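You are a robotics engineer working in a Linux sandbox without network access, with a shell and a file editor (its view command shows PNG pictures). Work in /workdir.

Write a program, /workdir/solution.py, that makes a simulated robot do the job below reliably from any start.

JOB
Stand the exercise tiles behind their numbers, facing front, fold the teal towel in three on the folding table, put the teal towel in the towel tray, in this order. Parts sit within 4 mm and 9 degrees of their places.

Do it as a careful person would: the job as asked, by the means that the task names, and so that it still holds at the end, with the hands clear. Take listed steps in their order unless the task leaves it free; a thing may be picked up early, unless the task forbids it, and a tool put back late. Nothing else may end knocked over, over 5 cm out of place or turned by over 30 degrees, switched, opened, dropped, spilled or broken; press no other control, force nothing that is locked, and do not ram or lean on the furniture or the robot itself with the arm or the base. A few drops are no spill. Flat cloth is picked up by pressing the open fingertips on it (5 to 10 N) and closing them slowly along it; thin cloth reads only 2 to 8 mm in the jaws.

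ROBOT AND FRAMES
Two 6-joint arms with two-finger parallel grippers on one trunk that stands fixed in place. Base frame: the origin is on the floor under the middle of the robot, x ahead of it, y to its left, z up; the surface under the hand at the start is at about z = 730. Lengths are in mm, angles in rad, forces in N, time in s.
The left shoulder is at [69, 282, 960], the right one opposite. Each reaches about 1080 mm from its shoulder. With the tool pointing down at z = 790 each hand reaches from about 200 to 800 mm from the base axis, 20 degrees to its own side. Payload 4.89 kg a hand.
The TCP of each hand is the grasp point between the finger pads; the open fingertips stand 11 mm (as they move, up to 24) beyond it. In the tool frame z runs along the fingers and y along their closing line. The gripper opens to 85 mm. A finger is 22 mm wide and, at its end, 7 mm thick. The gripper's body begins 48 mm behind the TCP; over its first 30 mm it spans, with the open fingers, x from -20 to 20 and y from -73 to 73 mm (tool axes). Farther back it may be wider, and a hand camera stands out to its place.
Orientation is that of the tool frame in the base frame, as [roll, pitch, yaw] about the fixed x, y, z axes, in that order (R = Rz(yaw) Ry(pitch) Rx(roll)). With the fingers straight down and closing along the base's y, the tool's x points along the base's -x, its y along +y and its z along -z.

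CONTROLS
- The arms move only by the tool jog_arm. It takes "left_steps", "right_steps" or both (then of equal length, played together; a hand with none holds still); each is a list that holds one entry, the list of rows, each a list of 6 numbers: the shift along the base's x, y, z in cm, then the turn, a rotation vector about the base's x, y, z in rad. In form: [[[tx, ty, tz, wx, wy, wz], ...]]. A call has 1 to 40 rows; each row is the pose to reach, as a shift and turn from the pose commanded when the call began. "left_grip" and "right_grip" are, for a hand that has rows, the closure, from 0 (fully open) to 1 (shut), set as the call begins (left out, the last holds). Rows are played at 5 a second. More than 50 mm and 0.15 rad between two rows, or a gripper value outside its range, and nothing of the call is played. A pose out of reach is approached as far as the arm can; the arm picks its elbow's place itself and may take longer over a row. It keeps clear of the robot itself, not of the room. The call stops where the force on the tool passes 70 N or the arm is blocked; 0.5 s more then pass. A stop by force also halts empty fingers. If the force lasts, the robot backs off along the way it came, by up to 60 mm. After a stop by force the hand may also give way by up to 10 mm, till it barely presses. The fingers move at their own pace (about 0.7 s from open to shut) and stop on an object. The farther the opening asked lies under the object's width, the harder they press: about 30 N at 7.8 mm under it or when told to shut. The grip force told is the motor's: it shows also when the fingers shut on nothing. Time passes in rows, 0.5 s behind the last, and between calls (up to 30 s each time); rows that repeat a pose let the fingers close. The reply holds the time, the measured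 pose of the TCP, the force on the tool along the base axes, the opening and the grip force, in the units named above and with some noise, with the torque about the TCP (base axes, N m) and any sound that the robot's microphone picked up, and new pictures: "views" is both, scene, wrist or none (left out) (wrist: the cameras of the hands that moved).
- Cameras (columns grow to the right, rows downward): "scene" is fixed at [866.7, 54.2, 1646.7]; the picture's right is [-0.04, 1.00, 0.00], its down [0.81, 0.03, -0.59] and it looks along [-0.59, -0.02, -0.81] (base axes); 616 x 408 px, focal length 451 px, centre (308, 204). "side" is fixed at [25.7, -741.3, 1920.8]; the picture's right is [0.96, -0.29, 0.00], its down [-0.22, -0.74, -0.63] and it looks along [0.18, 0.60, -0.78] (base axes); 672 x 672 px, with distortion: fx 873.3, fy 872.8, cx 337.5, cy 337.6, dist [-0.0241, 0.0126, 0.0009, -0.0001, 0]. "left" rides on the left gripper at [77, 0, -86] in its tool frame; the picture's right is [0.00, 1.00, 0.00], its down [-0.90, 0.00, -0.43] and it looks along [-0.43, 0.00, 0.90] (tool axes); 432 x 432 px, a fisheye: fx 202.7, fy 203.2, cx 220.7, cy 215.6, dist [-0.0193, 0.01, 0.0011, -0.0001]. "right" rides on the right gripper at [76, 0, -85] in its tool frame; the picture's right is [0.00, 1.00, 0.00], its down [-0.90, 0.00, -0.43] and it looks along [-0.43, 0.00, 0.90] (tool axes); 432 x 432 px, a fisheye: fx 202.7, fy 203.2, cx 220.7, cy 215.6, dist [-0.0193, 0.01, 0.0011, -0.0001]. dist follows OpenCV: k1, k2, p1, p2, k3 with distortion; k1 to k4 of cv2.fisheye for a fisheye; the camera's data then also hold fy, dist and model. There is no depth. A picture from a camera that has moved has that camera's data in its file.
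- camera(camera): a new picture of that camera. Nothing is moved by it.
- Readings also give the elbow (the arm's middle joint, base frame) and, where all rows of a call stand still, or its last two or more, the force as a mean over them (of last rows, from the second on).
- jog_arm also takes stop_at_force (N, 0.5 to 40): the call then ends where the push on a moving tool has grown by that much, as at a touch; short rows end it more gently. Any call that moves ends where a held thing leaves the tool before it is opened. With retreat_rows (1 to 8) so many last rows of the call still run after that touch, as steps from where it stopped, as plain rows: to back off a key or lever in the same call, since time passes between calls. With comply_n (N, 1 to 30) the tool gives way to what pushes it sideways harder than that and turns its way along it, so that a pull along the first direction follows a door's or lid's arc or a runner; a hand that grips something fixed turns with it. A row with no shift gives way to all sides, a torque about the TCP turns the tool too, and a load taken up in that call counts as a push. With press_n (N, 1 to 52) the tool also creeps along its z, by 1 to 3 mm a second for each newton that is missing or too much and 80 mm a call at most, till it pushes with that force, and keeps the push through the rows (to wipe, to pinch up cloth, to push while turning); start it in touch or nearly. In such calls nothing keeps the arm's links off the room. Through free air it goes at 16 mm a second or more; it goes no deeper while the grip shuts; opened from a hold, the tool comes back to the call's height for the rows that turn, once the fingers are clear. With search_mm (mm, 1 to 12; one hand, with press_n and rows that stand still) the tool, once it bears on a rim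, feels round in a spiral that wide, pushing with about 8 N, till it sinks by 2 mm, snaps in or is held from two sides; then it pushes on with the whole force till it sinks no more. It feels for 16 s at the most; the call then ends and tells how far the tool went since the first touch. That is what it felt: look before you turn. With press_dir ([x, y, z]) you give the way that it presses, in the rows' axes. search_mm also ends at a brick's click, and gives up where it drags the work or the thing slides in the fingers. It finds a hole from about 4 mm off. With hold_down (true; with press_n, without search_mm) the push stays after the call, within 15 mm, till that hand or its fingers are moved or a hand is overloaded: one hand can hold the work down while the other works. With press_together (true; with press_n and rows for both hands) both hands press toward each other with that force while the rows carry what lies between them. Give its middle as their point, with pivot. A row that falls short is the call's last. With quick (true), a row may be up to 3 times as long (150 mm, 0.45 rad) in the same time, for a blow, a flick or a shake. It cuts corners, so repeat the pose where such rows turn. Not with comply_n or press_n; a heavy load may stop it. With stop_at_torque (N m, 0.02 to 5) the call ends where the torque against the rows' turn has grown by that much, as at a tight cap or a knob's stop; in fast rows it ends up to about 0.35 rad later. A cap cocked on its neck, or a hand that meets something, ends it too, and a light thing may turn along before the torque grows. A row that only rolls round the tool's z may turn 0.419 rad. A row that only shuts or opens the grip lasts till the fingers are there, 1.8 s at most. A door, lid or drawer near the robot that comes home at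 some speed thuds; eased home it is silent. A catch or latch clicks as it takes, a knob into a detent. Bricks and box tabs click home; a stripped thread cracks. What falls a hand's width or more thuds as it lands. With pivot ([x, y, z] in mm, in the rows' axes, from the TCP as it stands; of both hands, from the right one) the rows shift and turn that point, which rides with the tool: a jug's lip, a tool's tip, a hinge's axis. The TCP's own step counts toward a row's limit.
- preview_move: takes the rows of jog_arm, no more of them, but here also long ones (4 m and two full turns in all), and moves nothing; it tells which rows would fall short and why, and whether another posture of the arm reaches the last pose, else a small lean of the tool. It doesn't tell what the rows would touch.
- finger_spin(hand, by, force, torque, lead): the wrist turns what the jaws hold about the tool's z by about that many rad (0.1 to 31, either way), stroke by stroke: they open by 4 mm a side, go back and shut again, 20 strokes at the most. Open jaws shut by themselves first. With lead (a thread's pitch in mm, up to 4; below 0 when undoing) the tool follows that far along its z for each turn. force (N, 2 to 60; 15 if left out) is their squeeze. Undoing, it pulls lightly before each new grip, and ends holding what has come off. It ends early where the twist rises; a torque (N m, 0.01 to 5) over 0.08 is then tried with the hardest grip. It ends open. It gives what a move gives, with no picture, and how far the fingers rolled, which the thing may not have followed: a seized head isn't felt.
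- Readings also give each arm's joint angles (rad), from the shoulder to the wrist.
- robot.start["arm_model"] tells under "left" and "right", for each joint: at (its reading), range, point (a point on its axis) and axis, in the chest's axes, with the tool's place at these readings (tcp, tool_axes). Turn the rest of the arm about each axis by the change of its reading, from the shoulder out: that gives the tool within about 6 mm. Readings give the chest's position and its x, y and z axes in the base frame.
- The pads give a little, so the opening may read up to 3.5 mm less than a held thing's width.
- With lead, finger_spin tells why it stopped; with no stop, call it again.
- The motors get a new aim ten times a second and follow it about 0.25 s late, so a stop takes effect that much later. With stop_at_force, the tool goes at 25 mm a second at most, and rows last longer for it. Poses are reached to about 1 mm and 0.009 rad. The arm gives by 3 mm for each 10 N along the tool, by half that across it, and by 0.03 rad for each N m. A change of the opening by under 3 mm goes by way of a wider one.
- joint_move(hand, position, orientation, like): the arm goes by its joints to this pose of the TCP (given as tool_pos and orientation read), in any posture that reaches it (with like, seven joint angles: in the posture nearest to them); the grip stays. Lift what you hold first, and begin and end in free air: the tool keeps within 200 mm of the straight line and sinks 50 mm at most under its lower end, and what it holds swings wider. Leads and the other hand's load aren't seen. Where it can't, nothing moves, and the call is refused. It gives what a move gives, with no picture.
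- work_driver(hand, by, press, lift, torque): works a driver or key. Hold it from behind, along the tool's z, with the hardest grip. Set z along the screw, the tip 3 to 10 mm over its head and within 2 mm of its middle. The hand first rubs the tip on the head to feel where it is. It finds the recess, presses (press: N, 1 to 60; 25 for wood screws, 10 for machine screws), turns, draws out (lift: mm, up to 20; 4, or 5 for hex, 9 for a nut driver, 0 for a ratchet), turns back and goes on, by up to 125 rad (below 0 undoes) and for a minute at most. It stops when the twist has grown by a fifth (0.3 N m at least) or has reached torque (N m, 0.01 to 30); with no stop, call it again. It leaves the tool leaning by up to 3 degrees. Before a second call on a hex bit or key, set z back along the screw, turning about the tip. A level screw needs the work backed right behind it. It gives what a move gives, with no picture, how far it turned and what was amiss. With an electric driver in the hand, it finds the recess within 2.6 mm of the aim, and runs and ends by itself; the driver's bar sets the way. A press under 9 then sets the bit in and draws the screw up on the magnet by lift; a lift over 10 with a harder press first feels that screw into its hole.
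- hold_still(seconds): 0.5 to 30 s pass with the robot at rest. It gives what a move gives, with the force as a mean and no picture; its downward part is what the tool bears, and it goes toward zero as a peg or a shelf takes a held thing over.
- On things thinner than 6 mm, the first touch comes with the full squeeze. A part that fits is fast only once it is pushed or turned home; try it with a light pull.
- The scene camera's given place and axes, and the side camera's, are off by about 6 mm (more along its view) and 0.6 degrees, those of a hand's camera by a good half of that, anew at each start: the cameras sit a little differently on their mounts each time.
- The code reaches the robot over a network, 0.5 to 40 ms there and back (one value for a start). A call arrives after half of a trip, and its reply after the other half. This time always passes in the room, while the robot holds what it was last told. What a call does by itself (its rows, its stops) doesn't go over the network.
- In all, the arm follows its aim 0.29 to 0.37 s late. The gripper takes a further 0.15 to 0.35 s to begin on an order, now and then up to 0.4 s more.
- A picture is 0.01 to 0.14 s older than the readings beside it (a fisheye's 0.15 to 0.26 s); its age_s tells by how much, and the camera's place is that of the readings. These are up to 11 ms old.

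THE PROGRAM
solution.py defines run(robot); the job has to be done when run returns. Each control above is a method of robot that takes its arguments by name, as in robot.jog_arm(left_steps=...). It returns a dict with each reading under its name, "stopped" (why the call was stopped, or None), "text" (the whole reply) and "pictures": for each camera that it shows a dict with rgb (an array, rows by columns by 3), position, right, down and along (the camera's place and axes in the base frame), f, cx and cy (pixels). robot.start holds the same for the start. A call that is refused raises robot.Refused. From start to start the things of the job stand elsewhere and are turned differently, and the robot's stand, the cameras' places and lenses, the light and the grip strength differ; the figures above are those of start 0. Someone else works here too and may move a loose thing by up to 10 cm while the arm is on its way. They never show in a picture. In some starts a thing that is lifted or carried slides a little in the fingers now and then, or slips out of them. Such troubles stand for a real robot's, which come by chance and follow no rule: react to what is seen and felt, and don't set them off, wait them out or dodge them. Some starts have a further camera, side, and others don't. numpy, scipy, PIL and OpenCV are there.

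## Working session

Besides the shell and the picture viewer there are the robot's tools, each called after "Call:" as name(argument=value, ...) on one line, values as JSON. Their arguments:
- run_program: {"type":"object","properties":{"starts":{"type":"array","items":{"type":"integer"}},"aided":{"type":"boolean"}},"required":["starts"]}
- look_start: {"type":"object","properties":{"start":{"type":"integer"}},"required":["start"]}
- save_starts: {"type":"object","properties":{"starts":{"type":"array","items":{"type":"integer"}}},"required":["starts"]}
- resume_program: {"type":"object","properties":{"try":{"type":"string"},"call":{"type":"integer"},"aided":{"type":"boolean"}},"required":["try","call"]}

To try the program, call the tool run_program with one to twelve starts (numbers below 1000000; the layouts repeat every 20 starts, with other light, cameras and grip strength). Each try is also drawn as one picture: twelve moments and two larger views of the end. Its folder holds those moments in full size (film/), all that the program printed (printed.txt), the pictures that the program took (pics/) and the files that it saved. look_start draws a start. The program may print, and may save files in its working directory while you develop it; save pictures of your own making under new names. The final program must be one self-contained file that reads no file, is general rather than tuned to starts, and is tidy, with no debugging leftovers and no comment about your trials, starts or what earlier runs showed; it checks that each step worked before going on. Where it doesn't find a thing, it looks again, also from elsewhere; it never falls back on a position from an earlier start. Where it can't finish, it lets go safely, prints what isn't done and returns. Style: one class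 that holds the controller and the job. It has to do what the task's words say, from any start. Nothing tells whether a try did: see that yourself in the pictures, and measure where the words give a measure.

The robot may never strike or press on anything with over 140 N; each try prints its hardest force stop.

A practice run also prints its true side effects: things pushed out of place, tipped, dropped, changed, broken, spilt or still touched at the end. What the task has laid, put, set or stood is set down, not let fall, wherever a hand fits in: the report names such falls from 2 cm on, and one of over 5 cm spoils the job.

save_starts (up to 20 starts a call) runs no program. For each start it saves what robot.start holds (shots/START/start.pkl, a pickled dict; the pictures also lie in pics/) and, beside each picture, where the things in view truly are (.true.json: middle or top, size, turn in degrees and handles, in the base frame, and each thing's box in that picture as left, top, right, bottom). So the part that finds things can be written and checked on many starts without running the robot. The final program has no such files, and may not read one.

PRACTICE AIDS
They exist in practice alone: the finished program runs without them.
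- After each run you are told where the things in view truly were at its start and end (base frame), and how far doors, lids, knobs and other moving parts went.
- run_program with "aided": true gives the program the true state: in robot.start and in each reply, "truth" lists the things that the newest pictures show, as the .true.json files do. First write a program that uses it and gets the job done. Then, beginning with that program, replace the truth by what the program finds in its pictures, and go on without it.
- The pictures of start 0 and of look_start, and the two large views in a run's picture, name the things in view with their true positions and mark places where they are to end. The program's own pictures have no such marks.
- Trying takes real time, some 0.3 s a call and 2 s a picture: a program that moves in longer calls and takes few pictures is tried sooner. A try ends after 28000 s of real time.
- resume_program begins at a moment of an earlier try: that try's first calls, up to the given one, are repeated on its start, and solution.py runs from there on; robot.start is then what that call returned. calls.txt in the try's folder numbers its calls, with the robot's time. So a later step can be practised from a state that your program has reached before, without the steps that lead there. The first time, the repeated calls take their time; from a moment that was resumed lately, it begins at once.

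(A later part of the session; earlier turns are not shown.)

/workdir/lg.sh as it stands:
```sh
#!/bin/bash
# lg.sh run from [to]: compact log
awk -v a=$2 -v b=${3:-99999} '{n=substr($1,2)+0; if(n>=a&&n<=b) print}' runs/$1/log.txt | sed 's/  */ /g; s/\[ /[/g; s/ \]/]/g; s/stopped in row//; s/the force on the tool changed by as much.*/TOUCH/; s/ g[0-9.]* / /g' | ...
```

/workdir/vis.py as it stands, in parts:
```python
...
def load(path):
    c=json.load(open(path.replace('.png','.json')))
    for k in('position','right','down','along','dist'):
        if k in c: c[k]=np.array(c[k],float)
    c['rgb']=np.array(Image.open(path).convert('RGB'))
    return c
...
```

```bash
cd /workdir && cat src/40_cloth_see.py src/50_towel.py x3.py x1.py; cat off.py t6.py
```

```text
    # ------------------------------------------------------------------ towel and tray in pictures

    def outlines(self, views, hue, spread, z):
        """Outlines at height z of what has this hue in all the views that show it, largest first."""
        cells = np.stack(np.indices(MAP_SHAPE), -1) * MAP_CELL + MAP_ORIGIN
        points = np.concatenate([cells, np.full((*MAP_SHAPE, 1), z)], -1)
        level = np.full(MAP_SHAPE, np.nan)
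        for view in views:
            pixels = self.project(view, points)
            shown = np.linalg.norm(pixels - [view["cx"], view["cy"]], axis=-1) < 205
            shown &= pixels[..., 1] < view["cy"] + 20
            image = view["saturation"] * self.near_hue(view, hue, spread) * (view["value"] > 0.05)
            level = np.fmin(level, np.where(shown, self.sample(image, pixels), np.nan))
        mask = (cv2.GaussianBlur(np.nan_to_num(level), (0, 0), 0.8) > 0.27).astype(np.uint8)
        mask = cv2.morphologyEx(mask, cv2.MORPH_OPEN, np.ones((3, 3)))
        self.mask = mask  # DEBUG
        contours = cv2.findContours(mask, cv2.RETR_EXTERNAL, cv2.CHAIN_APPROX_NONE)[0]
        return [contour[:, 0, ::-1] * MAP_CELL + MAP_ORIGIN
                for contour in sorted(contours, key=cv2.contourArea, reverse=True)]

    @staticmethod
    def area(outline):
        return cv2.contourArea(outline.astype(np.float32))

    @classmethod
    def box(cls, outline):
        """Middle, unit vector most nearly ahead, and size along and across it, of the tightest box."""
        middle, size, angle = cv2.minAreaRect(outline.astype(np.float32))
        quarters = round(angle / 90)
        ahead = cls.turn(UP, angle - 90 * quarters)[:2, 0]
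        return np.array(middle), ahead, np.array(size[::-1] if quarters % 2 else size)

    @staticmethod
    def corners(outline):
        """The outline's pointed places, each with its edges, its place along the outline and a rating."""
        closed = np.vstack([gaussian_filter1d(outline, 1.5, axis=0, mode="wrap")] * 2)[:len(outline) + 1]
        run = np.r_[0, np.cumsum(np.linalg.norm(np.diff(closed, axis=0), axis=1))]
        rim = np.stack([np.interp(np.arange(0, run[-1], 2.0), run, closed[:, k]) for k in (0, 1)], 1)
        before, after = np.roll(rim, 12, 0) - rim, np.roll(rim, -12, 0) - rim
        sense = np.sign(cv2.contourArea(rim.astype(np.float32), oriented=True))
        angle = np.arctan2(sense * (after[:, 0] * before[:, 1] - after[:, 1] * before[:, 0]),
                           np.sum(after * before, 1)) % (2 * np.pi)
        found = []
        for at in np.flatnonzero((angle == minimum_filter1d(angle, 21, mode="wrap")) & (angle < np.radians(135))):
            edges, anchors, bend = [], [], 0.0
            for way in (-1, 1):
                points = rim[(at + way * np.arange(4, 31)) % len(rim)]
                anchor = points[:16].mean(0)
                edge = np.linalg.svd(points[:16] - anchor)[2][0]
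                edges.append(edge * np.sign(edge @ (points[15] - points[0])))
                anchors.append(anchor)
                bend += np.sqrt(np.mean(((points - anchor) @ [edge[1], -edge[0]]) ** 2))
            tip = anchors[0] + edges[0] * np.linalg.lstsq(np.transpose(edges), anchors[1] - anchors[0], rcond=None)[0][0]
            tip = tip if np.linalg.norm(tip - rim[at]) < 12 else rim[at]
            opening = np.degrees(np.arccos(edges[0] @ edges[1]))
            found.append(dict(tip=tip, edges=edges, run=2.0 * at, round=run[-1], angle=opening,
                              flaw=max((opening - 90) / 8, (90 - opening) / 20) + bend / 5))
        return found

    def spot_tray(self, view):
        """The tray's middle and the direction of its short side, or None."""
        for outline in self.outlines([view], WOOD_HUE, 16, TRAY_RIM)[:5]:
            middle, ahead, size = self.box(outline)
            self.log("tray?", middle, ahead, size, self.area(outline) / size.prod())  # DEBUG
            if np.all(np.abs(size - TRAY) < 25) and self.area(outline) > 0.8 * size.prod():
                return middle, ahead
        return None

    # ------------------------------------------------------------------ towel

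    def find_tray(self):
        for view in self.lookouts("left", self.tray[0] + [30, 0] if self.tray else (420, 170)):
            tray = self.spot_tray(view)
            if tray is not None:
                self.tray = tray
                return
        raise self.Failed("the tray is not to be seen")

    def find_towel(self, near):
        """The towel's outline, from two places above it."""
        for spot in (near, (450, -200), (450, 100), (600, -300)):
            for _ in range(2):
                eyes = [(spot[0] + dx, max(spot[1] + dy, -330), 1100) for dx, dy in ((40, 90), (-30, -20))]
                views = [self.look_from("left", eye, self.down([-1, 0]), 950) for eye in eyes]
                outlines = self.outlines(views, TOWEL_HUE, 25, CLOTH_Z)
                if not outlines or self.area(outlines[0]) < 12000:
                    break
                middle, ahead, size = self.box(outlines[0])
                self.log("towel", middle, ahead, size, round(self.area(outlines[0])), round(self.area(outlines[0]) / size.prod(), 3))  # DEBUG
                if np.linalg.norm(middle - spot) < 90:
                    return outlines[0]
                spot = middle
        raise self.Failed("the towel is not to be seen")

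    def pinch(self, bites, jaws, twist=0.0):
        """Pinch up the cloth with both hands, each at (place of its inner finger, way inward).

        The inner finger pins the cloth while the outer one sweeps it up. Returns the hands'
        upright axes. The twist is the turn about the vertical that the hands are to make next.
        """
        upright, paths, inward = {}, {}, {}
        for hand, (place, way) in bites.items():
            inward[hand] = np.r_[way, 0.0]
            middle = np.r_[place, TABLE_Z + TIP] - inward[hand] * jaws / 2
            side = np.cross(UP, inward[hand])
            base = SHOULDER * [1, 1 if hand == "left" else -1, 1]
            upright[hand] = self.down(side * np.sign((self.turn(UP, twist / 2) @ side) @ (base - middle)))
            axes = self.lean(hand, middle, upright[hand], inward[hand])
            paths[hand] = [(middle + UP * height, axes) for height in (190, 70, 16)]
        self.travel({hand: path[:1] for hand, path in paths.items()}, rest=0, opening=jaws, exact=False)
        self.travel({hand: path[1:2] for hand, path in paths.items()})
        self.travel({hand: path[2:] for hand, path in paths.items()}, step=6, stop_at_force=10)
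        press = dict(press_n=7, press_dir=[0, 0, -1])
        self.stay(bites, 8, **press)
        for opening in np.linspace(jaws, 0, 5)[1:]:
            self.travel({hand: [(self.place(hand) + inward[hand] * jaws / 8, None)] for hand in bites},
                        step=3, rest=1, opening=opening, exact=False, **press)
        self.stay(bites, 2, **press)
        return upright

    def carry(self, upright, stations, span, **options):
        """Take the held edge through (x, y, z) of its middle, the hands span apart along y."""
        paths = {}
        for hand, side in zip(HANDS, (1, -1)):
            places = [np.array(station, float) + [0, side * span / 2, 0] for station in stations]
            paths[hand] = [(place, self.lean(hand, place, upright[hand])) for place in places]
        return self.travel(paths, **{"step": 25, **options})

    def holding(self):
        return all(self.opening(hand) > 1.2 for hand in HANDS)

    def choose_corners(self, outline):
        """The two places on the outline that look most like the ends of a short edge."""
        def rating(pair):
            run = abs(pair[0]["run"] - pair[1]["run"])
            apart = np.linalg.norm(pair[0]["tip"] - pair[1]["tip"])
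            return (pair[0]["flaw"] + pair[1]["flaw"] + min(abs(min(run, pair[0]["round"] - run) - WIDTH + 8) / 12, 8)
                    + 50 * (apart < 190) + (pair[0]["tip"][0] + pair[1]["tip"][0]) / 300)

        corners = self.corners(outline)
        self.log("corners", *[(c["tip"].round().tolist(), round(c["angle"]), round(float(c["flaw"]), 1)) for c in corners])  # DEBUG
        pair = min(itertools.combinations(corners, 2), key=rating)
        return sorted(pair, key=lambda corner: -corner["tip"][1] - 0.3 * corner["tip"][0])

    def bites(self, pair, depth, jaws):
        bites = {}
        for hand, corner in zip(HANDS, pair):
            way = self.unit(np.sum(corner["edges"], 0))
            short = self.front + jaws / 2 - corner["tip"][0]
            bites[hand] = (corner["tip"] + way * np.clip(short / max(way[0], 0.3), depth, 90), way)
        return bites

    def lay_out(self, pair):
        """Lift the towel by two corners, let it hang open, and lay it down with the held third folded back."""
        bites = self.bites(pair, DEPTH, JAWS)
        line = bites["left"][0] - bites["right"][0]
        twist = np.degrees(np.arctan2(line[0], line[1]))
        upright = self.pinch(bites, JAWS, twist)
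        self.snap("pinched")  # DEBUG
        self.mark("pinched")  # DEBUG
        middle, span = (self.place("left") + self.place("right")) / 2, min(np.linalg.norm(line), 230)
        x, y = self.bed
        self.travel({hand: [(self.place(hand) + UP * 90, None)] for hand in HANDS}, step=20, rest=0)
        top = TABLE_Z + TIP + LENGTH
        paths = {hand: [] for hand in HANDS}
        for share in (0.33, 0.66, 1):
            turned = self.turn(UP, twist * share)
            for hand, side in zip(HANDS, (1, -1)):
                place = ((middle + UP * 90) * (1 - share) + np.array([x + 20, y, top + 30]) * share
                         + turned @ np.r_[self.unit(line), 0] * side * span / 2)
                paths[hand].append((place, self.lean(hand, place, turned @ upright[hand])))
        self.travel(paths, step=25)
        upright = {hand: turned @ upright[hand] for hand in HANDS}
        self.snap("lifted")  # DEBUG
        self.carry(upright, [(x + 20, y, top + 30)], 320, step=2, stop_at_force=3)
        span = self.place("left")[1] - self.place("right")[1] - 3
        self.log("span", span)  # DEBUG
        self.carry(upright, [(x - 30, y, top)], span, step=15, rest=6)
        self.snap("hanging")  # DEBUG
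        self.upright, self.span = upright, span  # DEBUG
        self.mark("hanging")  # DEBUG
        self.carry(upright, [(x + 140, y, top - 140), (x + 315, y, TABLE_Z + 170)], span, step=20)
        self.snap("laid")  # DEBUG
        self.carry(upright, [(x + 260, y, TABLE_Z + 135), (x + 200, y, TABLE_Z + 80), (x + 177, y, TABLE_Z + 42)], span, step=15)
        self.release()

    def release(self):
        self.stay(HANDS, 4, opening=30)
        self.travel({hand: [(self.place(hand) + UP * 130, None)] for hand in HANDS}, step=25, rest=0)
        self.snap("released")  # DEBUG
        self.park("right")

    def prepare(self):
        self.find_tray()
        self.front = self.tray[0][0] - TRAY[0] / 2 - 5
        edge = min(self.tray[0][1] - TRAY[1] / 2, self.slot(6)[1] - 30, self.holder) - 50
        self.bed = np.array([min(self.tray[0][0] - 30, 380), edge - WIDTH / 2])
        self.log("bed", self.tray, self.bed)  # DEBUG


def run(robot):
    j = Job(robot); j.watch=("teal towel",)
    try:
        j.park("right"); j.find_stand(True); j.holder=1000
        j.prepare()
        o=j.find_towel((380,j.bed[1]+60))
        j.mark("seen")
        for k in range(2):
            j.lay_out(j.choose_corners(o))
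            j.mark("laid%d"%k)
            o=j.find_towel(j.bed+[150,0])
    except (j.Failed, j.Slipped) as e:
        print("FAILED", repr(e), j.calls)

def run(robot):
    j = Job(robot)
    try:
        j.stand_tiles()
        print("done", j.state["time"])
    except (j.Failed, j.Slipped) as e:
        print("FAILED", repr(e), j.calls)
        j.look("left"); j.stay(["left"], 2, views="both")
import glob,json,re,numpy as np,cv2,time
from vis import load,save
exec(''.join(open(f).read() for f in sorted(glob.glob('/workdir/src/*.py'))))
def job():
    j=Job.__new__(Job); j.mounts={h:np.zeros(6) for h in HANDS}; j.log=print; return j
def views(j,run,cam,skip0=True):
    fs=sorted(glob.glob(f'{run}/pics/*_{cam}.png'))[1 if skip0 else 0:]
    return [j.develop(cam,load(f)) for f in fs]
def things(s):
    out={}
    for f in glob.glob(f'/workdir/shots/{s%20}/pics/*.true.json'):
        for t in json.load(open(f))['things']: out.setdefault(t['name'],{})[tuple(t.get('centre',t.get('top')))]=t
    return {k:list(v.values()) for k,v in out.items()}
np.set_printoptions(precision=2,suppress=True,linewidth=200)
from off import *
def draw(j,o,cs,view,z=734):
    g=np.stack(np.indices(MAP_SHAPE),-1)*MAP_CELL+MAP_ORIGIN
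    lo=o.min(0)-40; hi=o.max(0)+40
    X,Y=np.meshgrid(np.arange(hi[0],lo[0],-1),np.arange(hi[1],lo[1],-1),indexing='ij')
    uv=j.project(view,np.stack([X,Y,X*0+z],-1)).astype(np.float32)
    im=cv2.remap(view['rgb'],uv[...,0],uv[...,1],cv2.INTER_CUBIC)
    px=lambda p:np.round((hi-p)[...,::-1]).astype(np.int32)
    cv2.polylines(im,[px(o)],True,(255,0,0))
    for c in cs:
        cv2.circle(im,tuple(px(c['tip']).tolist()),3,(255,255,0),-1); cv2.putText(im,f"{c['flaw']:.1f}",tuple(px(c['tip']).tolist()),0,.5,(200,0,200))
    return im
if __name__=='__main__':
  ims=[]
  for s in (1,4,7,10):
    j=job(); V=views(j,f'runs/008_start{s}','left'); R=views(j,f'runs/008_start{s}','right')
    j.spot_tray(V[0]); print(things(s)['towel tray'][0])
    o=j.outlines(R[:1],TOWEL_HUE,25,CLOTH_Z)[0]; cs=j.corners(o)
    for c in cs: print('  ',c['tip'].round(),round(c['angle']),round(c['flaw'],1),c['run'],round(c['round']))
    ims.append(draw(j,o,cs,R[0]))
  h=max(i.shape[0] for i in ims); save(np.hstack([np.pad(i,((0,h-i.shape[0]),(0,0),(0,0))) for i in ims]),'pics/m.png')
```

```bash
cd /workdir && ls runs runs/016_start7 runs/016_start7/film runs/016_start7/pics | head -120; ./lg.sh 016_start7 14 70; cat shots/7/pics/000_scene.true.json | python3 -c "
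import json,sys
d=json.load(sys.stdin)
for t in d['things']:
    if 'tile' not in t['name']: print(t)
print([k for k in d])"
```

```text
runs:
002_start0
003_start0
004_start0
005_start0
006_start0
007_start0
008_start1
008_start10
008_start13
008_start16
008_start4
008_start7
009_start0
009_start1
010_start0
011_start0
012_start0
012_start1
012_start2
012_start3
012_start4
012_start5
012_start6
012_start7
012_start8
012_start9
013_start0
014_start0
015_start10
015_start11
015_start12
015_start13
015_start14
015_start15
015_start16
015_start17
015_start18
015_start19
015_start21
015_start9
016_start0
016_start2
016_start7

runs/016_start7:
calls.txt
film
film.png
log.txt
marks.txt
pics
printed.txt
solution.py

runs/016_start7/film:
00_0s.png
01_19s.png
02_31s.png
03_45s.png
04_58s.png
05_64s.png
06_72s.png
07_91s.png
08_105s.png
09_114s.png
10_127s.png
11_137s.png

runs/016_start7/pics:
000_left.json
000_left.png
000_right.json
000_right.png
000_scene.json
000_scene.png
000_side.json
000_side.png
004_left.json
004_left.png
006_left.json
006_left.png
009_left.json
009_left.png
011_left.json
011_left.png
014_left.json
014_left.png
016_left.json
016_left.png
019_left.json
019_left.png
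021_left.json
021_left.png
034_scene.json
034_scene.png
038_scene.json
038_scene.png
042_scene.json
042_scene.png
045_scene.json
045_scene.png
050_scene.json
050_scene.png
054_left.json
054_left.png
056_left.json
056_left.png
069_scene.json
069_scene.png
073_scene.json
073_scene.png
077_scene.json
077_scene.png
079_scene.json
079_scene.png
084_scene.json
084_scene.png
088_left.json
088_left.png
[14 25.7] jog l [496.9 -45.4 1012.5] F[0.16 -0.38 0.49] w85.5 
[15 25.7] look left teal towel [[449.0, -177.0, 733.0], [518.0, -253.0, 737.0], [536.0, -31.0, 743.0], [272.0, -91.0, 733.0]] ;
[16 27.7] jog l [427.7 -156.2 1012.8] F[-0.08 -0.38 -0.14] w85.5 
[17 27.7] look left teal towel [[449.0, -177.0, 733.0], [518.0, -253.0, 737.0], [536.0, -31.0, 743.0], [272.0, -91.0, 733.0]] ;
[17 27.7] towel [416.85 -142.65] [1. 0.08] [273.69 236.21] 43440 0.672
[17 27.7] mark seen
[17 27.7] corners ([507.0, -256.0], 124, 5.6) ([559.0, -219.0], 104, 2.4) ([545.0, -32.0], 66, 2.1) ([270.0, -94.0], 87, 0.5)
[18 31.3] jog l [523.8 -39.2 944.4] F[1. 0. 0.2] w35.7 r [310.5 -95.9 942.7] F[0.2 0. -0.2] w36.4 
[19 33.1] jog l [524.8 -42. 824.7] F[0.4 -0.19 -0.25] w35.7 r [310.8 -94.2 824.9] F[0.55 0.3 -0.27] w36.4 
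[20 36.4] jog l [527.1 -42.9 769.1] F[0. -0.21 -0.19] w35.7 r [308.5 -92.1 769.3] F[0.04 0.02 -0.21] w36.4 
[21 38.6] jog l [527.4 -43.3 759.6] F[-0.12 0.26 3.58] w35.8 r [309. -92.1 755.9] F[-0.02 -0.35 2.33] w36.7 
[22 39.8] jog l [524.4 -45.1 760.] F[0.4 -0.5 7.] w27.1 r [312.8 -91.5 756.6] F[-3.4 -0.3 8.8] w27.2 
[23 41.6] jog l [520.6 -47. 760.] F[0.1 0.1 8.3] w17.7 r [317.1 -91.7 757.3] F[-0.8 1.1 7.2] w17.0 
[24 42.8] jog l [516.6 -48.9 761.1] F[1.3 1.6 8.2] w7.9 r [321.5 -91.6 757.2] F[-2. 0.2 5.9] w6.8 
[25 44.0] jog l [512.1 -51.2 761.2] F[1. 1.1 6.6] w3.0 r [325.8 -91.7 757.2] F[-3.2 -0.2 10.3] w4.1 
[26 45.0] jog l [512.1 -51.2 761.1] F[1.37 0.43 7.17] w3.0 r [326.3 -91.7 757.3] F[-2.45 0.07 6.99] w4.1 
[27 45.0] snap pinched ([[449, -177, 733], [518, -253, 737], [521, -38, 733], [305, -91, 733]], 804.0, 0.31)
[27 45.0] mark pinched
[28 46.6] jog l [512.7 -51.5 849.5] F[0.2 0.3 -0.4] w2.5 r [326.9 -92.5 845.2] F[-0.2 0. 0.8] w4.1 
[29 51.5] jog l [398.5 -102.5 1232.1] F[-0.38 0.41 0.38] w2.5 r [400.6 -286.8 1233.7] F[0.02 -0.2 0.19] w4.1 
[30 51.5] snap lifted ([[484, -328, 813], [434, -52, 795], [393, -87, 1205], [398, -301, 1192]], 1219.0, 0.17)
[31 55.6] jog l [398.7 -70.9 1233.1] F[0.8 -1.9 -1.1] w2.5 r [399.8 -317.9 1234.3] F[0.3 2.3 -1.1] w4.1  18 (left hand): TOUCH
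[31 55.6] span 243.99999999999997
[32 58.2] jog l [349.9 -72.1 1204.3] F[-0.22 -1.47 -0.38] w2.5 r [349.5 -317.2 1203.6] F[0.19 1.57 -0.44] w4.1 
[33 58.2] snap hanging ([[354, -338, 779], [363, -57, 764], [338, -66, 1168], [348, -331, 1161]], 1189.0, 0.12)
[33 58.2] mark hanging
[34 64.1] jog l [695.8 -73.6 899.9] F[0.25 -1.02 0.2] w2.5 r [696. -317.8 900.5] F[0.24 1.31 -0.35] w4.1 
[35 64.1] snap laid ([[430, -354, 734], [406, -60, 737], [683, -68, 864], [694, -331, 859]], 886.0, 0.66)
[36 67.9] jog l [557.4 -73.6 772.1] F[0.02 -0.21 0.52] w2.5 r [556.1 -315.7 772.5] F[0.09 0.52 -0.13] w4.1 
[37 69.7] jog l [557.4 -73.6 772.1] F[0.12 -0.17 0.11] w30.4 r [556. -315.8 772.5] F[-0.16 0.01 0.08] w30.3 
[38 71.5] jog l [556.6 -72.2 901.7] F[-0.5 0.9 0.2] w30.4 r [555.2 -316.3 902.3] F[0.4 0.7 -0.2] w30.3 
[39 71.5] snap released ([[430, -354, 734], [406, -60, 737], [530, -64, 739], [556, -334, 738]], 763.0, 0.61)
[40 77.3] jog r [450.8 -559.2 1058.5] F[0.2 -0.4 0.] w30.3 
[40 77.3] mark laid0
[41 79.5] jog l [649.2 -104.3 1013.7] F[0.07 -0.07 0.64] w30.4 
[42 79.5] look left teal towel [[430.0, -354.0, 734.0], [406.0, -60.0, 737.0], [530.0, -64.0, 739.0], [556.0, -334.0, 738.0]] ;
[43 81.6] jog l [574.5 -214.4 1013.8] F[-0.31 -0.31 0.07] w30.4 
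[44 81.6] look left teal towel [[430.0, -354.0, 734.0], [406.0, -60.0, 737.0], [530.0, -64.0, 739.0], [556.0, -334.0, 738.0]] ;
[44 81.6] towel [552.89 -204.44] [1. 0.04] [282.51 300.91] 79968 0.941
[44 81.6] corners ([432.0, -352.0], 90, 0.3) ([700.0, -347.0], 90, 0.3) ([688.0, -51.0], 85, 0.5) ([407.0, -63.0], 93, 0.6)
[45 86.1] jog l [423.8 -79.3 944.7] F[-0.5 -0.4 -0.6] w36.4 r [447.6 -336.5 944.4] F[0. 1. -0.2] w36.4 
[46 87.9] jog l [424.3 -79.7 824.4] F[0.25 -0.22 -0.34] w36.4 r [446.4 -336.6 822.6] F[0.45 -0.12 -0.33] w36.4 
[47 91.1] jog l [422. -75.8 769.2] F[0.09 -0.01 -0.24] w36.4 r [448.8 -337. 771.1] F[-0.06 0.18 -0.32] w36.4 
[48 93.3] jog l [422.6 -76. 755.6] F[-0.02 0.2 2.93] w36.5 r [448.9 -336.7 756.2] F[-0.05 -0.09 1.62] w36.9 
[49 94.5] jog l [425.4 -78.5 756.5] F[0.4 -0.5 6.9] w27.3 r [452.1 -333.9 756.7] F[-0.4 -1.9 8.2] w26.9 
[50 95.7] jog l [429.1 -81.7 756.8] F[-0.9 0.5 7.3] w17.7 r [454.8 -330.3 757.4] F[-1.7 -2.1 6.] w17.2 
[51 96.9] jog l [432.2 -84.5 757.3] F[-2.6 0.6 10.2] w7.5 r [457.5 -327.5 757.5] F[-2.1 -1.9 8.8] w6.8 
[52 98.1] jog l [435.5 -87.9 757.6] F[-0.4 2.3 7.6] w0.0 r [461.2 -324.2 757.5] F[-1.8 -1.7 7.4] w0.0 
[53 99.1] jog l [435.7 -88.1 757.6] F[-0.86 1.62 7.69] w0.0 r [461.2 -324.2 757.4] F[-1.37 -1.38 7.35] w0.0 
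[54 99.1] snap pinched ([[455, -329, 732], [429, -80, 732], [530, -64, 739], [554, -334, 738]], 761.0, 0.58)
[54 99.1] mark pinched
[55 100.8] jog l [434.9 -87.5 844.4] F[-0.2 -0.7 0.] w0.0 r [461.1 -324.1 843.9] F[0.8 0. 0.1] w0.0 
[56 105.4] jog l [401. -79.1 1234.7] F[-0.18 0.12 0.57] w0.0 r [399.7 -308.8 1235.5] F[-0.54 0.1 0.37] w0.0 
[57 105.4] snap lifted ([[433, -352, 734], [411, -66, 735], [530, -64, 739], [554, -334, 738]], 762.0, 0.61)
[58 111.2] jog l [400.1 -36. 1233.9] F[-0.15 0.19 -0.25] w0.0 r [401.1 -355.2 1233.7] F[-0.01 0.14 0.23] w0.0 
[58 111.2] span 316.2
[59 113.8] jog l [349.2 -37.2 1204.5] F[0. -0.31 -0.15] w0.0 r [349.9 -353. 1204.] F[-0.1 -0.02 -0.15] w0.0 
[60 113.8] snap hanging ([[433, -352, 734], [411, -66, 735], [530, -64, 739], [554, -334, 738]], 762.0, 0.61)
[60 113.8] mark hanging
[61 119.7] jog l [696.8 -35.2 899.3] F[0.51 0.18 -0.09] w0.0 r [693.5 -354.3 900.6] F[0.22 -0.12 -0.32] w0.0 
[62 119.7] snap laid ([[433, -352, 734], [411, -66, 735], [530, -64, 739], [554, -334, 738]], 762.0, 0.61)
[63 123.5] jog l [555.1 -37.6 772.2] F[-0.24 0.05 -0.04] w0.0 r [558.3 -350.8 770.6] F[0.07 0.09 0.01] w0.0 
[64 125.5] jog l [555.2 -37.7 772.2] F[0.15 0.05 -0.09] w29.8 r [558.3 -350.8 770.6] F[-0.07 -0.07 -0.06] w30.0 
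[65 127.3] jog l [556.3 -38.3 902.2] F[0.7 -1.2 0.6] w29.8 r [556.9 -351.5 900.9] F[-0.6 0.1 0.] w30.0 
[66 127.3] snap released ([[433, -352, 734], [411, -66, 735], [529, -64, 739], [554, -334, 738]], 762.0, 0.61)
[67 129.9] jog r [450.1 -561. 1060.5] F[0. -0.3 -0.8] w30.0 
[67 129.9] mark laid1
[68 135.3] jog l [646.2 -103.4 1013.7] F[0.17 -0.07 0.11] w29.8 
[69 135.3] look left teal towel [[433.0, -352.0, 734.0], [411.0, -66.0, 735.0], [529.0, -64.0, 739.0], [554.0, -334.0, 738.0]] ;
[70 137.4] jog l [575.7 -214.3 1012.3] F[0.04 -0.24 0.02] w29.8 
{'name': 'exercise stand', 'centre': [625.0, 194.0, 743.0], 'size': [377.0, 56.0, 26.0], 'yaw': -88.0, 'tilt': 0, 'foot_top_z': [730.0, 756.0], 'box': [300, 215, 456, 338]}
{'name': 'teal towel', 'centre': [451.0, -151.0, 750.0], 'corners': [[272.0, -91.0, 733.0], [360.0, -188.0, 744.0], [552.0, -219.0, 753.0], [536.0, -31.0, 743.0]], 'top_z': 804.0, 'own_corners': [[449.0, -177.0, 733.0], [518.0, -253.0, 737.0], [536.0, -31.0, 743.0], [272.0, -91.0, 733.0]], 'lies_open': 0.33, 'box': [153, 227, 267, 357]}
{'name': 'folding table', 'top': [685.0, -295.0, 730.0], 'size': [1430.0, 770.0], 'yaw': -90.0}
{'name': 'towel tray', 'top': [445.0, 225.0, 735.0], 'size': [328.0, 218.0], 'yaw': -90.0}
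{'name': 'thumb nut', 'centre': [629.0, 505.0, 737.0], 'size': [26.0, 26.0, 14.0], 'yaw': -90.0, 'tilt': 0, 'foot_top_z': [730.0, 744.0], 'box': [481, 200, 494, 211]}
{'name': 'thumb nut', 'centre': [683.0, 505.0, 737.0], 'size': [26.0, 26.0, 14.0], 'yaw': -90.0, 'tilt': 0, 'foot_top_z': [730.0, 744.0], 'box': [499, 216, 512, 228]}
{'name': 'thumb nut', 'centre': [575.0, 505.0, 737.0], 'size': [26.0, 26.0, 14.0], 'yaw': -90.0, 'tilt': 0, 'foot_top_z': [730.0, 744.0], 'box': [464, 185, 476, 196]}
{'name': 'thumb nut', 'centre': [737.0, 505.0, 737.0], 'size': [26.0, 26.0, 14.0], 'yaw': -90.0, 'tilt': 0, 'foot_top_z': [730.0, 744.0], 'box': [518, 232, 532, 245]}
{'name': 'keeper strip', 'centre': [700.0, 564.0, 746.0], 'size': [18.0, 250.0, 8.0], 'yaw': -90.0, 'tilt': 0, 'foot_top_z': [742.0, 750.0], 'box': [486, 175, 581, 255]}
['time_s', 'things']
```

View /workdir/start0/pics/000_scene.png

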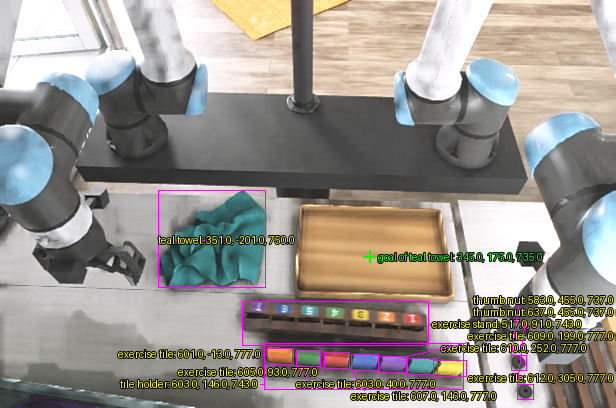

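```bash
cd /workdir && for f in e3.py e4.py e5.py; do echo "== $f"; cat $f; done; cat devlib.py | head -80; for r in 004_start0 005_start0 006_start0; do echo == $r; head -c 2500 runs/$r/printed.txt; done
```

```text
== e3.py
def run(robot):
    d=Dev(robot)
    d.go('left',[450,100,950],DOWN)
    e=np.array([.74,.67]); n=np.array([.67,-.74])
    c3=np.array([172,-141.])
    pr=c3+e*58+n*16
    pl=np.array([436-16,-81-16.])
    d.go('right',[300,-200,900],closing(n,(-1,-1)))
    d.pinch({'left':(pl,DOWN),'right':(pr,closing(n,(-1,-1)))},views='wrist')
    l,r=d.pos('left'),d.pos('right')
    d.towel()
    RL=RR=closing((1,0),(0,-1))
    d.path({'left':[([*l[:2],850],None),([360,-140,1100],RL),([330,-170,1250],Rx(-20)@RL)],'right':[([*(r[:2]+[20,0]),850],None),([280,-320,1100],RR),([330,-380,1250],RR)]},step=25)
    d.towel()
    for k in range(3):
        d.go('right',[330,-390-k*10,1250],RR,hold=4)
    d.towel()
    d.still(['left','right'],2,views='wrist')
    d.cam('side')
== e4.py
def run(robot):
    d=Dev(robot)
    yl,yr=-190,-410
    both(d,[(250,1250,20),(250,1200,20)],yl,yr,step=20,hold=5)
    d.towel()
    both(d,[(400,1070,10),(580,900,0)],yl,yr,step=20)
    d.towel()
    both(d,[(520,880,0),(440,815,0),(410,775,0)],yl,yr,step=20)
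    d.still(['left','right'],3,grip=.6)
    t=look(d)
    c=np.array(t['own_corners'])[:,:2]
    a,b=c[1],c[0]
    e=(a-b)/np.linalg.norm(a-b); n=np.array([e[1],-e[0]])
    R=closing(n,(0,-1))
    d.pinch({'left':(a-e*15+n*16,R),'right':(b+e*15+n*16,R)},views='wrist')
    l,r=d.pos('left'),d.pos('right')
    d.towel()
    yl,yr=-170,-435
    both(d,[(l[0]+30,850,0),(380,1100,10),(300,1240,20)],yl,yr,step=25,hold=5)
    d.towel()
    for k in range(3):
        d.go('right',[300,-440-k*5,1240],RX,hold=4)
    d.towel()
== e5.py
def run(robot):
    d=Dev(robot)
    d.path({'left':[([450,200,1000],RX)],'right':[([480,-350,900],RX)]})
    def pv(h,p,R,show=False):
        rows=[[float(v) for v in np.r_[(np.array(p)-d.pos(h))/10,Rot.from_matrix(R@d.rot(h).T).as_rotvec()]]]
        r=robot.preview_move(**{h+'_steps':[rows]})
        if show: print(p,r)
        return r
    pv('right',[288,-392,755],RX,True)
    pv('right',[400,-392,755],RX,True)
    pv('left',[700,-392,755],RX,True)
    pv('right',[288,-392,755],Ry(25)@RX,True)
    pv('right',[320,-392,755],RX,True)
    pv('right',[340,-392,755],RX,True)
    r=d.go('right',[288,-392,790],RX); print(r['text'],list(r))
import numpy as np, pickle, time
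from scipy.spatial.transform import Rotation as Rot
DOWN=np.array([[-1,0,0],[0,1,0],[0,0,-1.]])
def Rz(a): return Rot.from_euler('z',a,degrees=True).as_matrix()
def Ry(a): return Rot.from_euler('y',a,degrees=True).as_matrix()
def Rx(a): return Rot.from_euler('x',a,degrees=True).as_matrix()
class Dev:
    def __init__(s,robot):
        s.r=robot; s.last=robot.start; s.n=0
    def pos(s,h): return np.array(s.last[h+'_tool_pos'],float)
    def rot(s,h): return Rot.from_euler('xyz',s.last[h+'_orientation']).as_matrix()
    def call(s,name='jog_arm',**k):
        r=getattr(s.r,name)(**k); s.n+=1
        if 'left_tool_pos' in r:
            s.last=r
            hs=[h for h in('left','right') if h+'_steps' in k] or ['left','right']
            print(s.n,'t',r['time'],*[f"| {h[0]} {r[h+'_tool_pos']} F{r.get(h+'_mean force',r[h+'_force'])} w{r[h+'_grip_width']} g{r[h+'_grasp_force']}" for h in hs],(r["stopped"] or "")[:110],
              [l for l in r["text"].split("\n") if not l.startswith(("left","right","chest","time","stopped in row"))] or '')
        return r
    def path(s,paths,step=40,hold=2,**k):
        """paths: {hand:[(p,R),...]} same number of waypoints"""
        hs=list(paths); rows={h:[] for h in hs}
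        cur={h:(s.pos(h),s.rot(h)) for h in hs}
        for i in range(len(paths[hs[0]])):
            tg={}
            for h in hs:
                p,R=paths[h][i]; tg[h]=(np.array(p,float),cur[h][1] if R is None else R)
            n=max(int(max(1,np.ceil(np.linalg.norm(tg[h][0]-cur[h][0])/step),np.ceil(Rot.from_matrix(tg[h][1]@cur[h][1].T).magnitude()/.13))) for h in hs)
            for h in hs:
                w=Rot.from_matrix(tg[h][1]@cur[h][1].T).as_rotvec()
                for j in range(1,n+1):
                    rows[h].append((cur[h][0]+(tg[h][0]-cur[h][0])*j/n,Rot.from_rotvec(w*j/n).as_matrix()@cur[h][1]))
            cur=tg
        for h in hs: rows[h]+=[rows[h][-1]]*hold
        N=len(rows[hs[0]]); views=k.pop('views',None)
        base={h:(s.pos(h),s.rot(h)) for h in hs}
        for a in range(0,N,40):
            kk=dict(k)
            for h in hs:
                kk[h+'_steps']=[[[float(v) for v in np.r_[(p-base[h][0])/10,Rot.from_matrix(R@base[h][1].T).as_rotvec()]] for p,R in rows[h][a:a+40]]]
                base[h]=rows[h][min(a+39,N-1)]
            if views and a+40>=N: kk['views']=views
            r=s.call(**kk)
            if r['stopped']: break
        return r
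    def go(s,h,p,R=None,grip=None,**k):
        if grip is not None: k[h+'_grip']=grip
        return s.path({h:[(p,R)]},**k)
    def still(s,h,n=3,grip=None,**k):
        for hh in ([h] if isinstance(h,str) else h):
            k[hh+'_steps']=[[[0.]*6]*n]
            if grip is not None: k[hh+'_grip']=grip
        return s.call(**k)
    def cam(s,c):
        r=s.r.camera(camera=c); s.n+=1
        for t in r.get('truth',[]):
            if t['name']=='teal towel': print('   ',c,{k:v for k,v in t.items() if k not in('name','box')})
        return r['pictures'][c]
    def towel(s,c='scene'):
        r=s.r.camera(camera=c); s.n+=1
        for t in r.get('truth',[]):
            if t['name']=='teal towel':
                print('   ',c,{k:v for k,v in t.items() if k not in('name','box')}); return t
    def pinch(s,tg,open_=0.45,views=None):
        """tg {hand:(xy,R)}"""
        s.path({h:[([*p,830],R)] for h,(p,R) in tg.items()},**{h+'_grip':open_ for h in tg})
        for h,(p,R) in tg.items():
            s.go(h,[*p,770],R,hold=1)
            s.go(h,[*p,735],R,stop_at_force=3,step=5,hold=0)
        for h in tg:
            s.still(h,2,press_n=7,views=views or 'none')
            s.still(h,3,grip=(open_+1)/2,press_n=7)
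            s.still(h,3,grip=1,press_n=7,views=views or 'none')
def closing(u,cam):
    """tool down, closing line along u, camera side nearest to cam"""
    y=np.array([u[0],u[1],0.]);y/=np.linalg.norm(y); z=np.array([0,0,-1.]); x=np.cross(y,z)
    if x[:2]@np.array(cam)<0: x,y=-x,-y
    return np.stack([x,y,z],1)
RX=closing((1,0),(0,-1))
def both(d,pts,yl,yr,**k):
== 004_start0
1 t 29.2 | r [396.8, -641.3, 1320.2] F[0.01, -0.45, -0.64] w4.2 g29.5  
2 t 36.6 | r [379.5, -104.3, 777.4] F[0.06, 0.25, -0.29] w4.2 g29.4  
3 t 37.8 | r [380.8, -99.1, 761.6] F[0.05, -0.47, 0.31] w4.2 g29.9  
4 t 39.6 | r [380.8, -99.2, 761.6] F[-0.08, -0.14, 0.3] w34.0 g0.0  
5 t 41.5 | r [380.5, -102.2, 899.7] F[-0.54, -0.17, 0.56] w34.0 g0.0  
6 t 44.1 | r [480.3, -351.5, 1047.3] F[0.08, -0.61, 0.72] w85.1 g0.0  
    scene {'centre': [379.0, -342.0, 737.0], 'corners': [[269.0, -160.0, 741.0], [424.0, -605.0, 733.0], [495.0, -552.0, 736.0], [379.0, -69.0, 733.0]], 'top_z': 760.0, 'own_corners': [[424.0, -605.0, 733.0], [322.0, -500.0, 743.0], [379.0, -69.0, 733.0], [386.0, -227.0, 733.0]], 'lies_open': 0.56}
8 t 47.2 | l [379.6, -87.9, 829.0] F[0.21, -1.04, -0.15] w47.3 g0.1 | r [424.2, -582.5, 833.9] F[-0.06, -0.73, -0.01] w47.3 g0.1  
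9 t 48.4 | l [380.9, -88.6, 770.9] F[0.5, 0.0, -0.1] w47.3 g0.1  
10 t 50.1 | l [380.9, -86.4, 757.3] F[-0.2, 0.0, 2.0] w47.3 g0.3 stopped in row 6 (left hand): the force on the tool changed by as much as was asked; the commanded pose now lies on the row's line, as far along as the tool got ["stopped in row 6 (left hand): the force on the tool changed by as much as was asked; the commanded pose now lies on the row's line, as far along as the tool got"]
11 t 51.3 | r [423.7, -586.2, 770.5] F[-0.3, 0.1, 0.3] w47.3 g0.1  
12 t 53.0 | r [423.3, -587.5, 755.1] F[0.0, 1.3, 3.0] w47.4 g0.3 stopped in row 6 (right hand): the force on the tool changed by as much as was asked; the commanded pose now lies on the row's line, as far along as the tool got ["stopped in row 6 (right hand): the force on the tool changed by as much as was asked; the commanded pose now lies on the row's line, as far along as the tool got"]
13 t 54.0 | l [380.9, -86.2, 755.9] F[-0.06, 0.04, 3.03] w47.3 g0.5  
14 t 55.8 | l [381.9, -87.5, 757.1] F[0.25, -2.33, 6.97] w23.9 g1.7  
15 t 57.9 | l [381.4, -87.0, 757.1] F[-0.09, -0.72, 6.77] w4.7 g19.4  
16 t 58.9 | r [422.8, -588.2, 754.3] F[0.55, 0.82, 4.14] w47.4 g1.7  
17 t 61.1 | r [423.0, -587.1, 756.7] F[0.0, 1.99, 7.53] w23.3 g1.1  
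18 t 63.8 | r [423.0, -587.5, 757.0] F[0.43, 1.23, 7.14] w4.0 g30.1  
19 t 67.8 | l [351.1, -128.2, 1095.9] F[-0.28, -0.71, -0.01] w4.3 g18.6 | r [350.3, -599.7, 1096.3] F[-0.27, 0.76, 0.18] w4.0 g29.7  
    scene {'centre': [346.0, -368.0, 1001.0], 'corners': [[318.0, -130.0, 1071.0], [333.0, -600.0, 1075.0], [383.0, -601.0, 1068.0], [364.0, -128.0, 1071.0]], 'top_z': 1086.0,== 005_start0
1 t 2.7 | l [452.3, 100.3, 949.1] F[-0.27, -0.56, -0.41] w85.1 g0.1  
2 t 5.3 | r [301.7, -199.4, 898.3] F[-0.89, 0.04, -0.35] w85.2 g0.0  
3 t 7.5 | l [415.9, -95.1, 830.5] F[-0.1, -0.97, -0.25] w47.2 g0.1 | r [225.0, -113.1, 832.3] F[-0.3, 0.46, 0.03] w47.3 g0.0  
4 t 8.8 | l [420.1, -100.4, 771.4] F[-1.0, -0.6, 0.1] w47.2 g0.0  
5 t 10.4 | l [420.8, -98.2, 754.7] F[0.3, -1.2, 1.5] w47.4 g0.6 stopped in row 6 (left hand): the force on the tool changed by as much as was asked; the commanded pose now li 
6 t 11.7 | r [224.4, -114.0, 768.7] F[0.3, 0.1, -0.9] w47.3 g0.0  
7 t 13.2 | r [225.7, -114.3, 754.6] F[0.3, 0.2, 2.5] w47.3 g0.6 stopped in row 5 (right hand): the force on the tool changed by as much as was asked; the commanded pose now l 
8 t 14.3 | l [420.6, -98.2, 753.9] F[-0.3, 0.17, 3.63] w47.4 g1.1  
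9 t 16.7 | l [421.1, -98.2, 756.3] F[-0.26, -1.2, 7.87] w23.3 g0.2  
10 t 18.7 | l [421.2, -98.7, 756.7] F[-0.21, -2.01, 6.86] w5.4 g19.8  
11 t 19.8 | r [225.8, -114.3, 754.1] F[-0.52, 0.17, 4.49] w47.5 g0.8  
12 t 21.8 | r [226.5, -114.4, 756.5] F[1.27, 0.02, 7.02] w23.3 g0.9  
13 t 24.2 | r [225.9, -114.4, 756.8] F[-1.26, -0.51, 6.93] w4.4 g28.9  
    scene {'centre': [350.0, -199.0, 750.0], 'corners': [[175.0, -141.0, 732.0], [418.0, -303.0, 737.0], [435.0, -98.0, 745.0], [264.0, -73.0, 737.0]], 'top_z': 803.0, 'own_corners': [[349.0, -227.0, 733.0], [418.0, -303.0, 737.0], [435.0, -98.0, 745.0], [172.0, -126.0, 729.0]], 'lies_open': 0.33}
15 t 30.3 | l [330.3, -169.3, 1247.1] F[0.06, -0.16, 0.26] w4.9 g18.2 | r [329.1, -382.0, 1249.0] F[-0.05, -0.28, 0.23] w4.4 g30.2  
    scene {'centre': [331.0, -278.0, 1046.0], 'corners': [[306.0, -433.0, 1221.0], [329.0, -439.0, 1201.0], [368.0, -150.0, 853.0], [311.0, -157.0, 850.0]], 'top_z': 1257.0, 'own_corners': [[286.0, -361.0, 803.0], [368.0, -150.0, 853.0], [329.0, -162.0, 1232.0], [296.0, -421.0, 1221.0]], 'lies_open': 0.11}
17 t 32.0 | r [330.4, -388.6, 1248.9] F[0.38, 0.18, -0.37] w4.4 g29.7  
18 t 33.6 | r [330.0, -399.0, 1252.0] F[-0.06, 4.99, 0.53] w4.4 g30.0  
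19 t 35.2 | r [330.9, -407.5, 1250.0] F[0.02, 11.7, 0.8] w4.4 g29.8  
    scene {'centre': [336.0, -292.0, 1046.0], 'corners': [[300.0, -448.0, 1220.0], [336.0, -461.0, 1199.0], [370.0, -141.0, 853.0], [321.0, -169.0, 845.0]], 'top_z': 1251.0, 'own_corners': [[313.0, -391.0, 801.0], [370.0, -141.0, 853.0], [329.0, -165.0, 1231.0], [300.0, -448.0, 1220.0]], 'lies_open': 0.08}
21 t 36.3 | l [330.2, -172.0, 1246.1] F[0.07, -11.8, -1.46] w4.9== 006_start0
1 t 35.2 | l [248.5, -188.6, 1199.2] F[-0.05, -1.47, -0.86] w4.8 g17.8 | r [249.6, -410.0, 1198.4] F[0.03, 1.38, -0.18] w4.4 g29.8  
    scene {'centre': [258.0, -299.0, 998.0], 'corners': [[226.0, -460.0, 1170.0], [250.0, -465.0, 1149.0], [281.0, -149.0, 808.0], [231.0, -177.0, 801.0]], 'top_z': 1209.0, 'own_corners': [[241.0, -389.0, 749.0], [281.0, -149.0, 808.0], [247.0, -181.0, 1184.0], [216.0, -449.0, 1171.0]], 'lies_open': 0.1}
3 t 40.9 | l [580.8, -191.2, 899.6] F[0.43, -0.41, -0.21] w4.8 g17.4 | r [581.7, -409.7, 898.9] F[0.13, 0.0, -0.38] w4.4 g29.8  
    scene {'centre': [479.0, -300.0, 773.0], 'corners': [[258.0, -404.0, 734.0], [582.0, -466.0, 850.0], [580.0, -179.0, 888.0], [319.0, -180.0, 733.0]], 'top_z': 904.0, 'own_corners': [[258.0, -404.0, 734.0], [374.0, -156.0, 737.0], [580.0, -179.0, 888.0], [549.0, -449.0, 870.0]], 'lies_open': 0.63}
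5 t 44.6 | l [409.4, -191.0, 776.9] F[0.09, -0.17, -0.4] w4.8 g17.8 | r [409.2, -409.4, 777.7] F[0.17, 0.07, -0.15] w4.4 g30.3  
6 t 46.4 | l [409.4, -191.0, 776.9] F[-0.07, 0.01, 0.06] w34.1 g0.0 | r [409.2, -409.4, 777.8] F[0.0, -0.01, -0.13] w34.4 g0.1  
7 t 51.0 | l [420.4, 2.6, 1000.4] F[-0.22, 0.41, 0.13] w46.8 g0.1 | r [429.6, -330.2, 1019.1] F[-0.28, 0.16, 0.06] w47.2 g0.1  
    right {'centre': [431.0, -301.0, 738.0], 'corners': [[307.0, -189.0, 733.0], [258.0, -404.0, 734.0], [544.0, -453.0, 744.0], [536.0, -154.0, 738.0]], 'top_z': 779.0, 'own_corners': [[258.0, -404.0, 734.0], [374.0, -156.0, 737.0], [398.0, -178.0, 760.0], [383.0, -466.0, 733.0]], 'lies_open': 0.56}
    scene {'centre': [431.0, -301.0, 738.0], 'corners': [[307.0, -189.0, 733.0], [258.0, -404.0, 734.0], [544.0, -453.0, 744.0], [536.0, -154.0, 738.0]], 'top_z': 779.0, 'own_corners': [[258.0, -404.0, 734.0], [374.0, -156.0, 737.0], [398.0, -178.0, 760.0], [383.0, -466.0, 733.0]], 'lies_open': 0.56}
10 t 53.5 | l [382.5, -177.9, 829.9] F[0.6, -1.1, -0.1] w46.8 g0.1 | r [288.3, -392.2, 845.6] F[0.5, 0.3, -0.9] w47.2 g0.0  
11 t 54.8 | l [382.8, -177.3, 768.0] F[0.9, 0.8, -0.2] w46.8 g0.0  
12 t 56.1 | l [382.7, -176.9, 761.6] F[-0.1, 0.9, 3.9] w46.8 g0.0 stopped in row 4 (left hand): the force on the tool changed by as much as was asked; the commanded pose now li 
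13 t 57.0 | r [288.4, -392.2, 845.7] F[-1.0, -1.3, -0.2] w47.2 g0.0  
14 t 57.8 | r [288.4, -392.2, 845.7] F[0.7, -0.5, -0.1] w47.2 g0.1  
15 t 58.9 | l [383.3, -177.6, 760.6] F[-0.29, 0.57, 4.29] w46.9 g0.3  
16 t 60.7 | l [384.0, -178.2, 762.4] F[2.52, -1.09, 7.24] w
```

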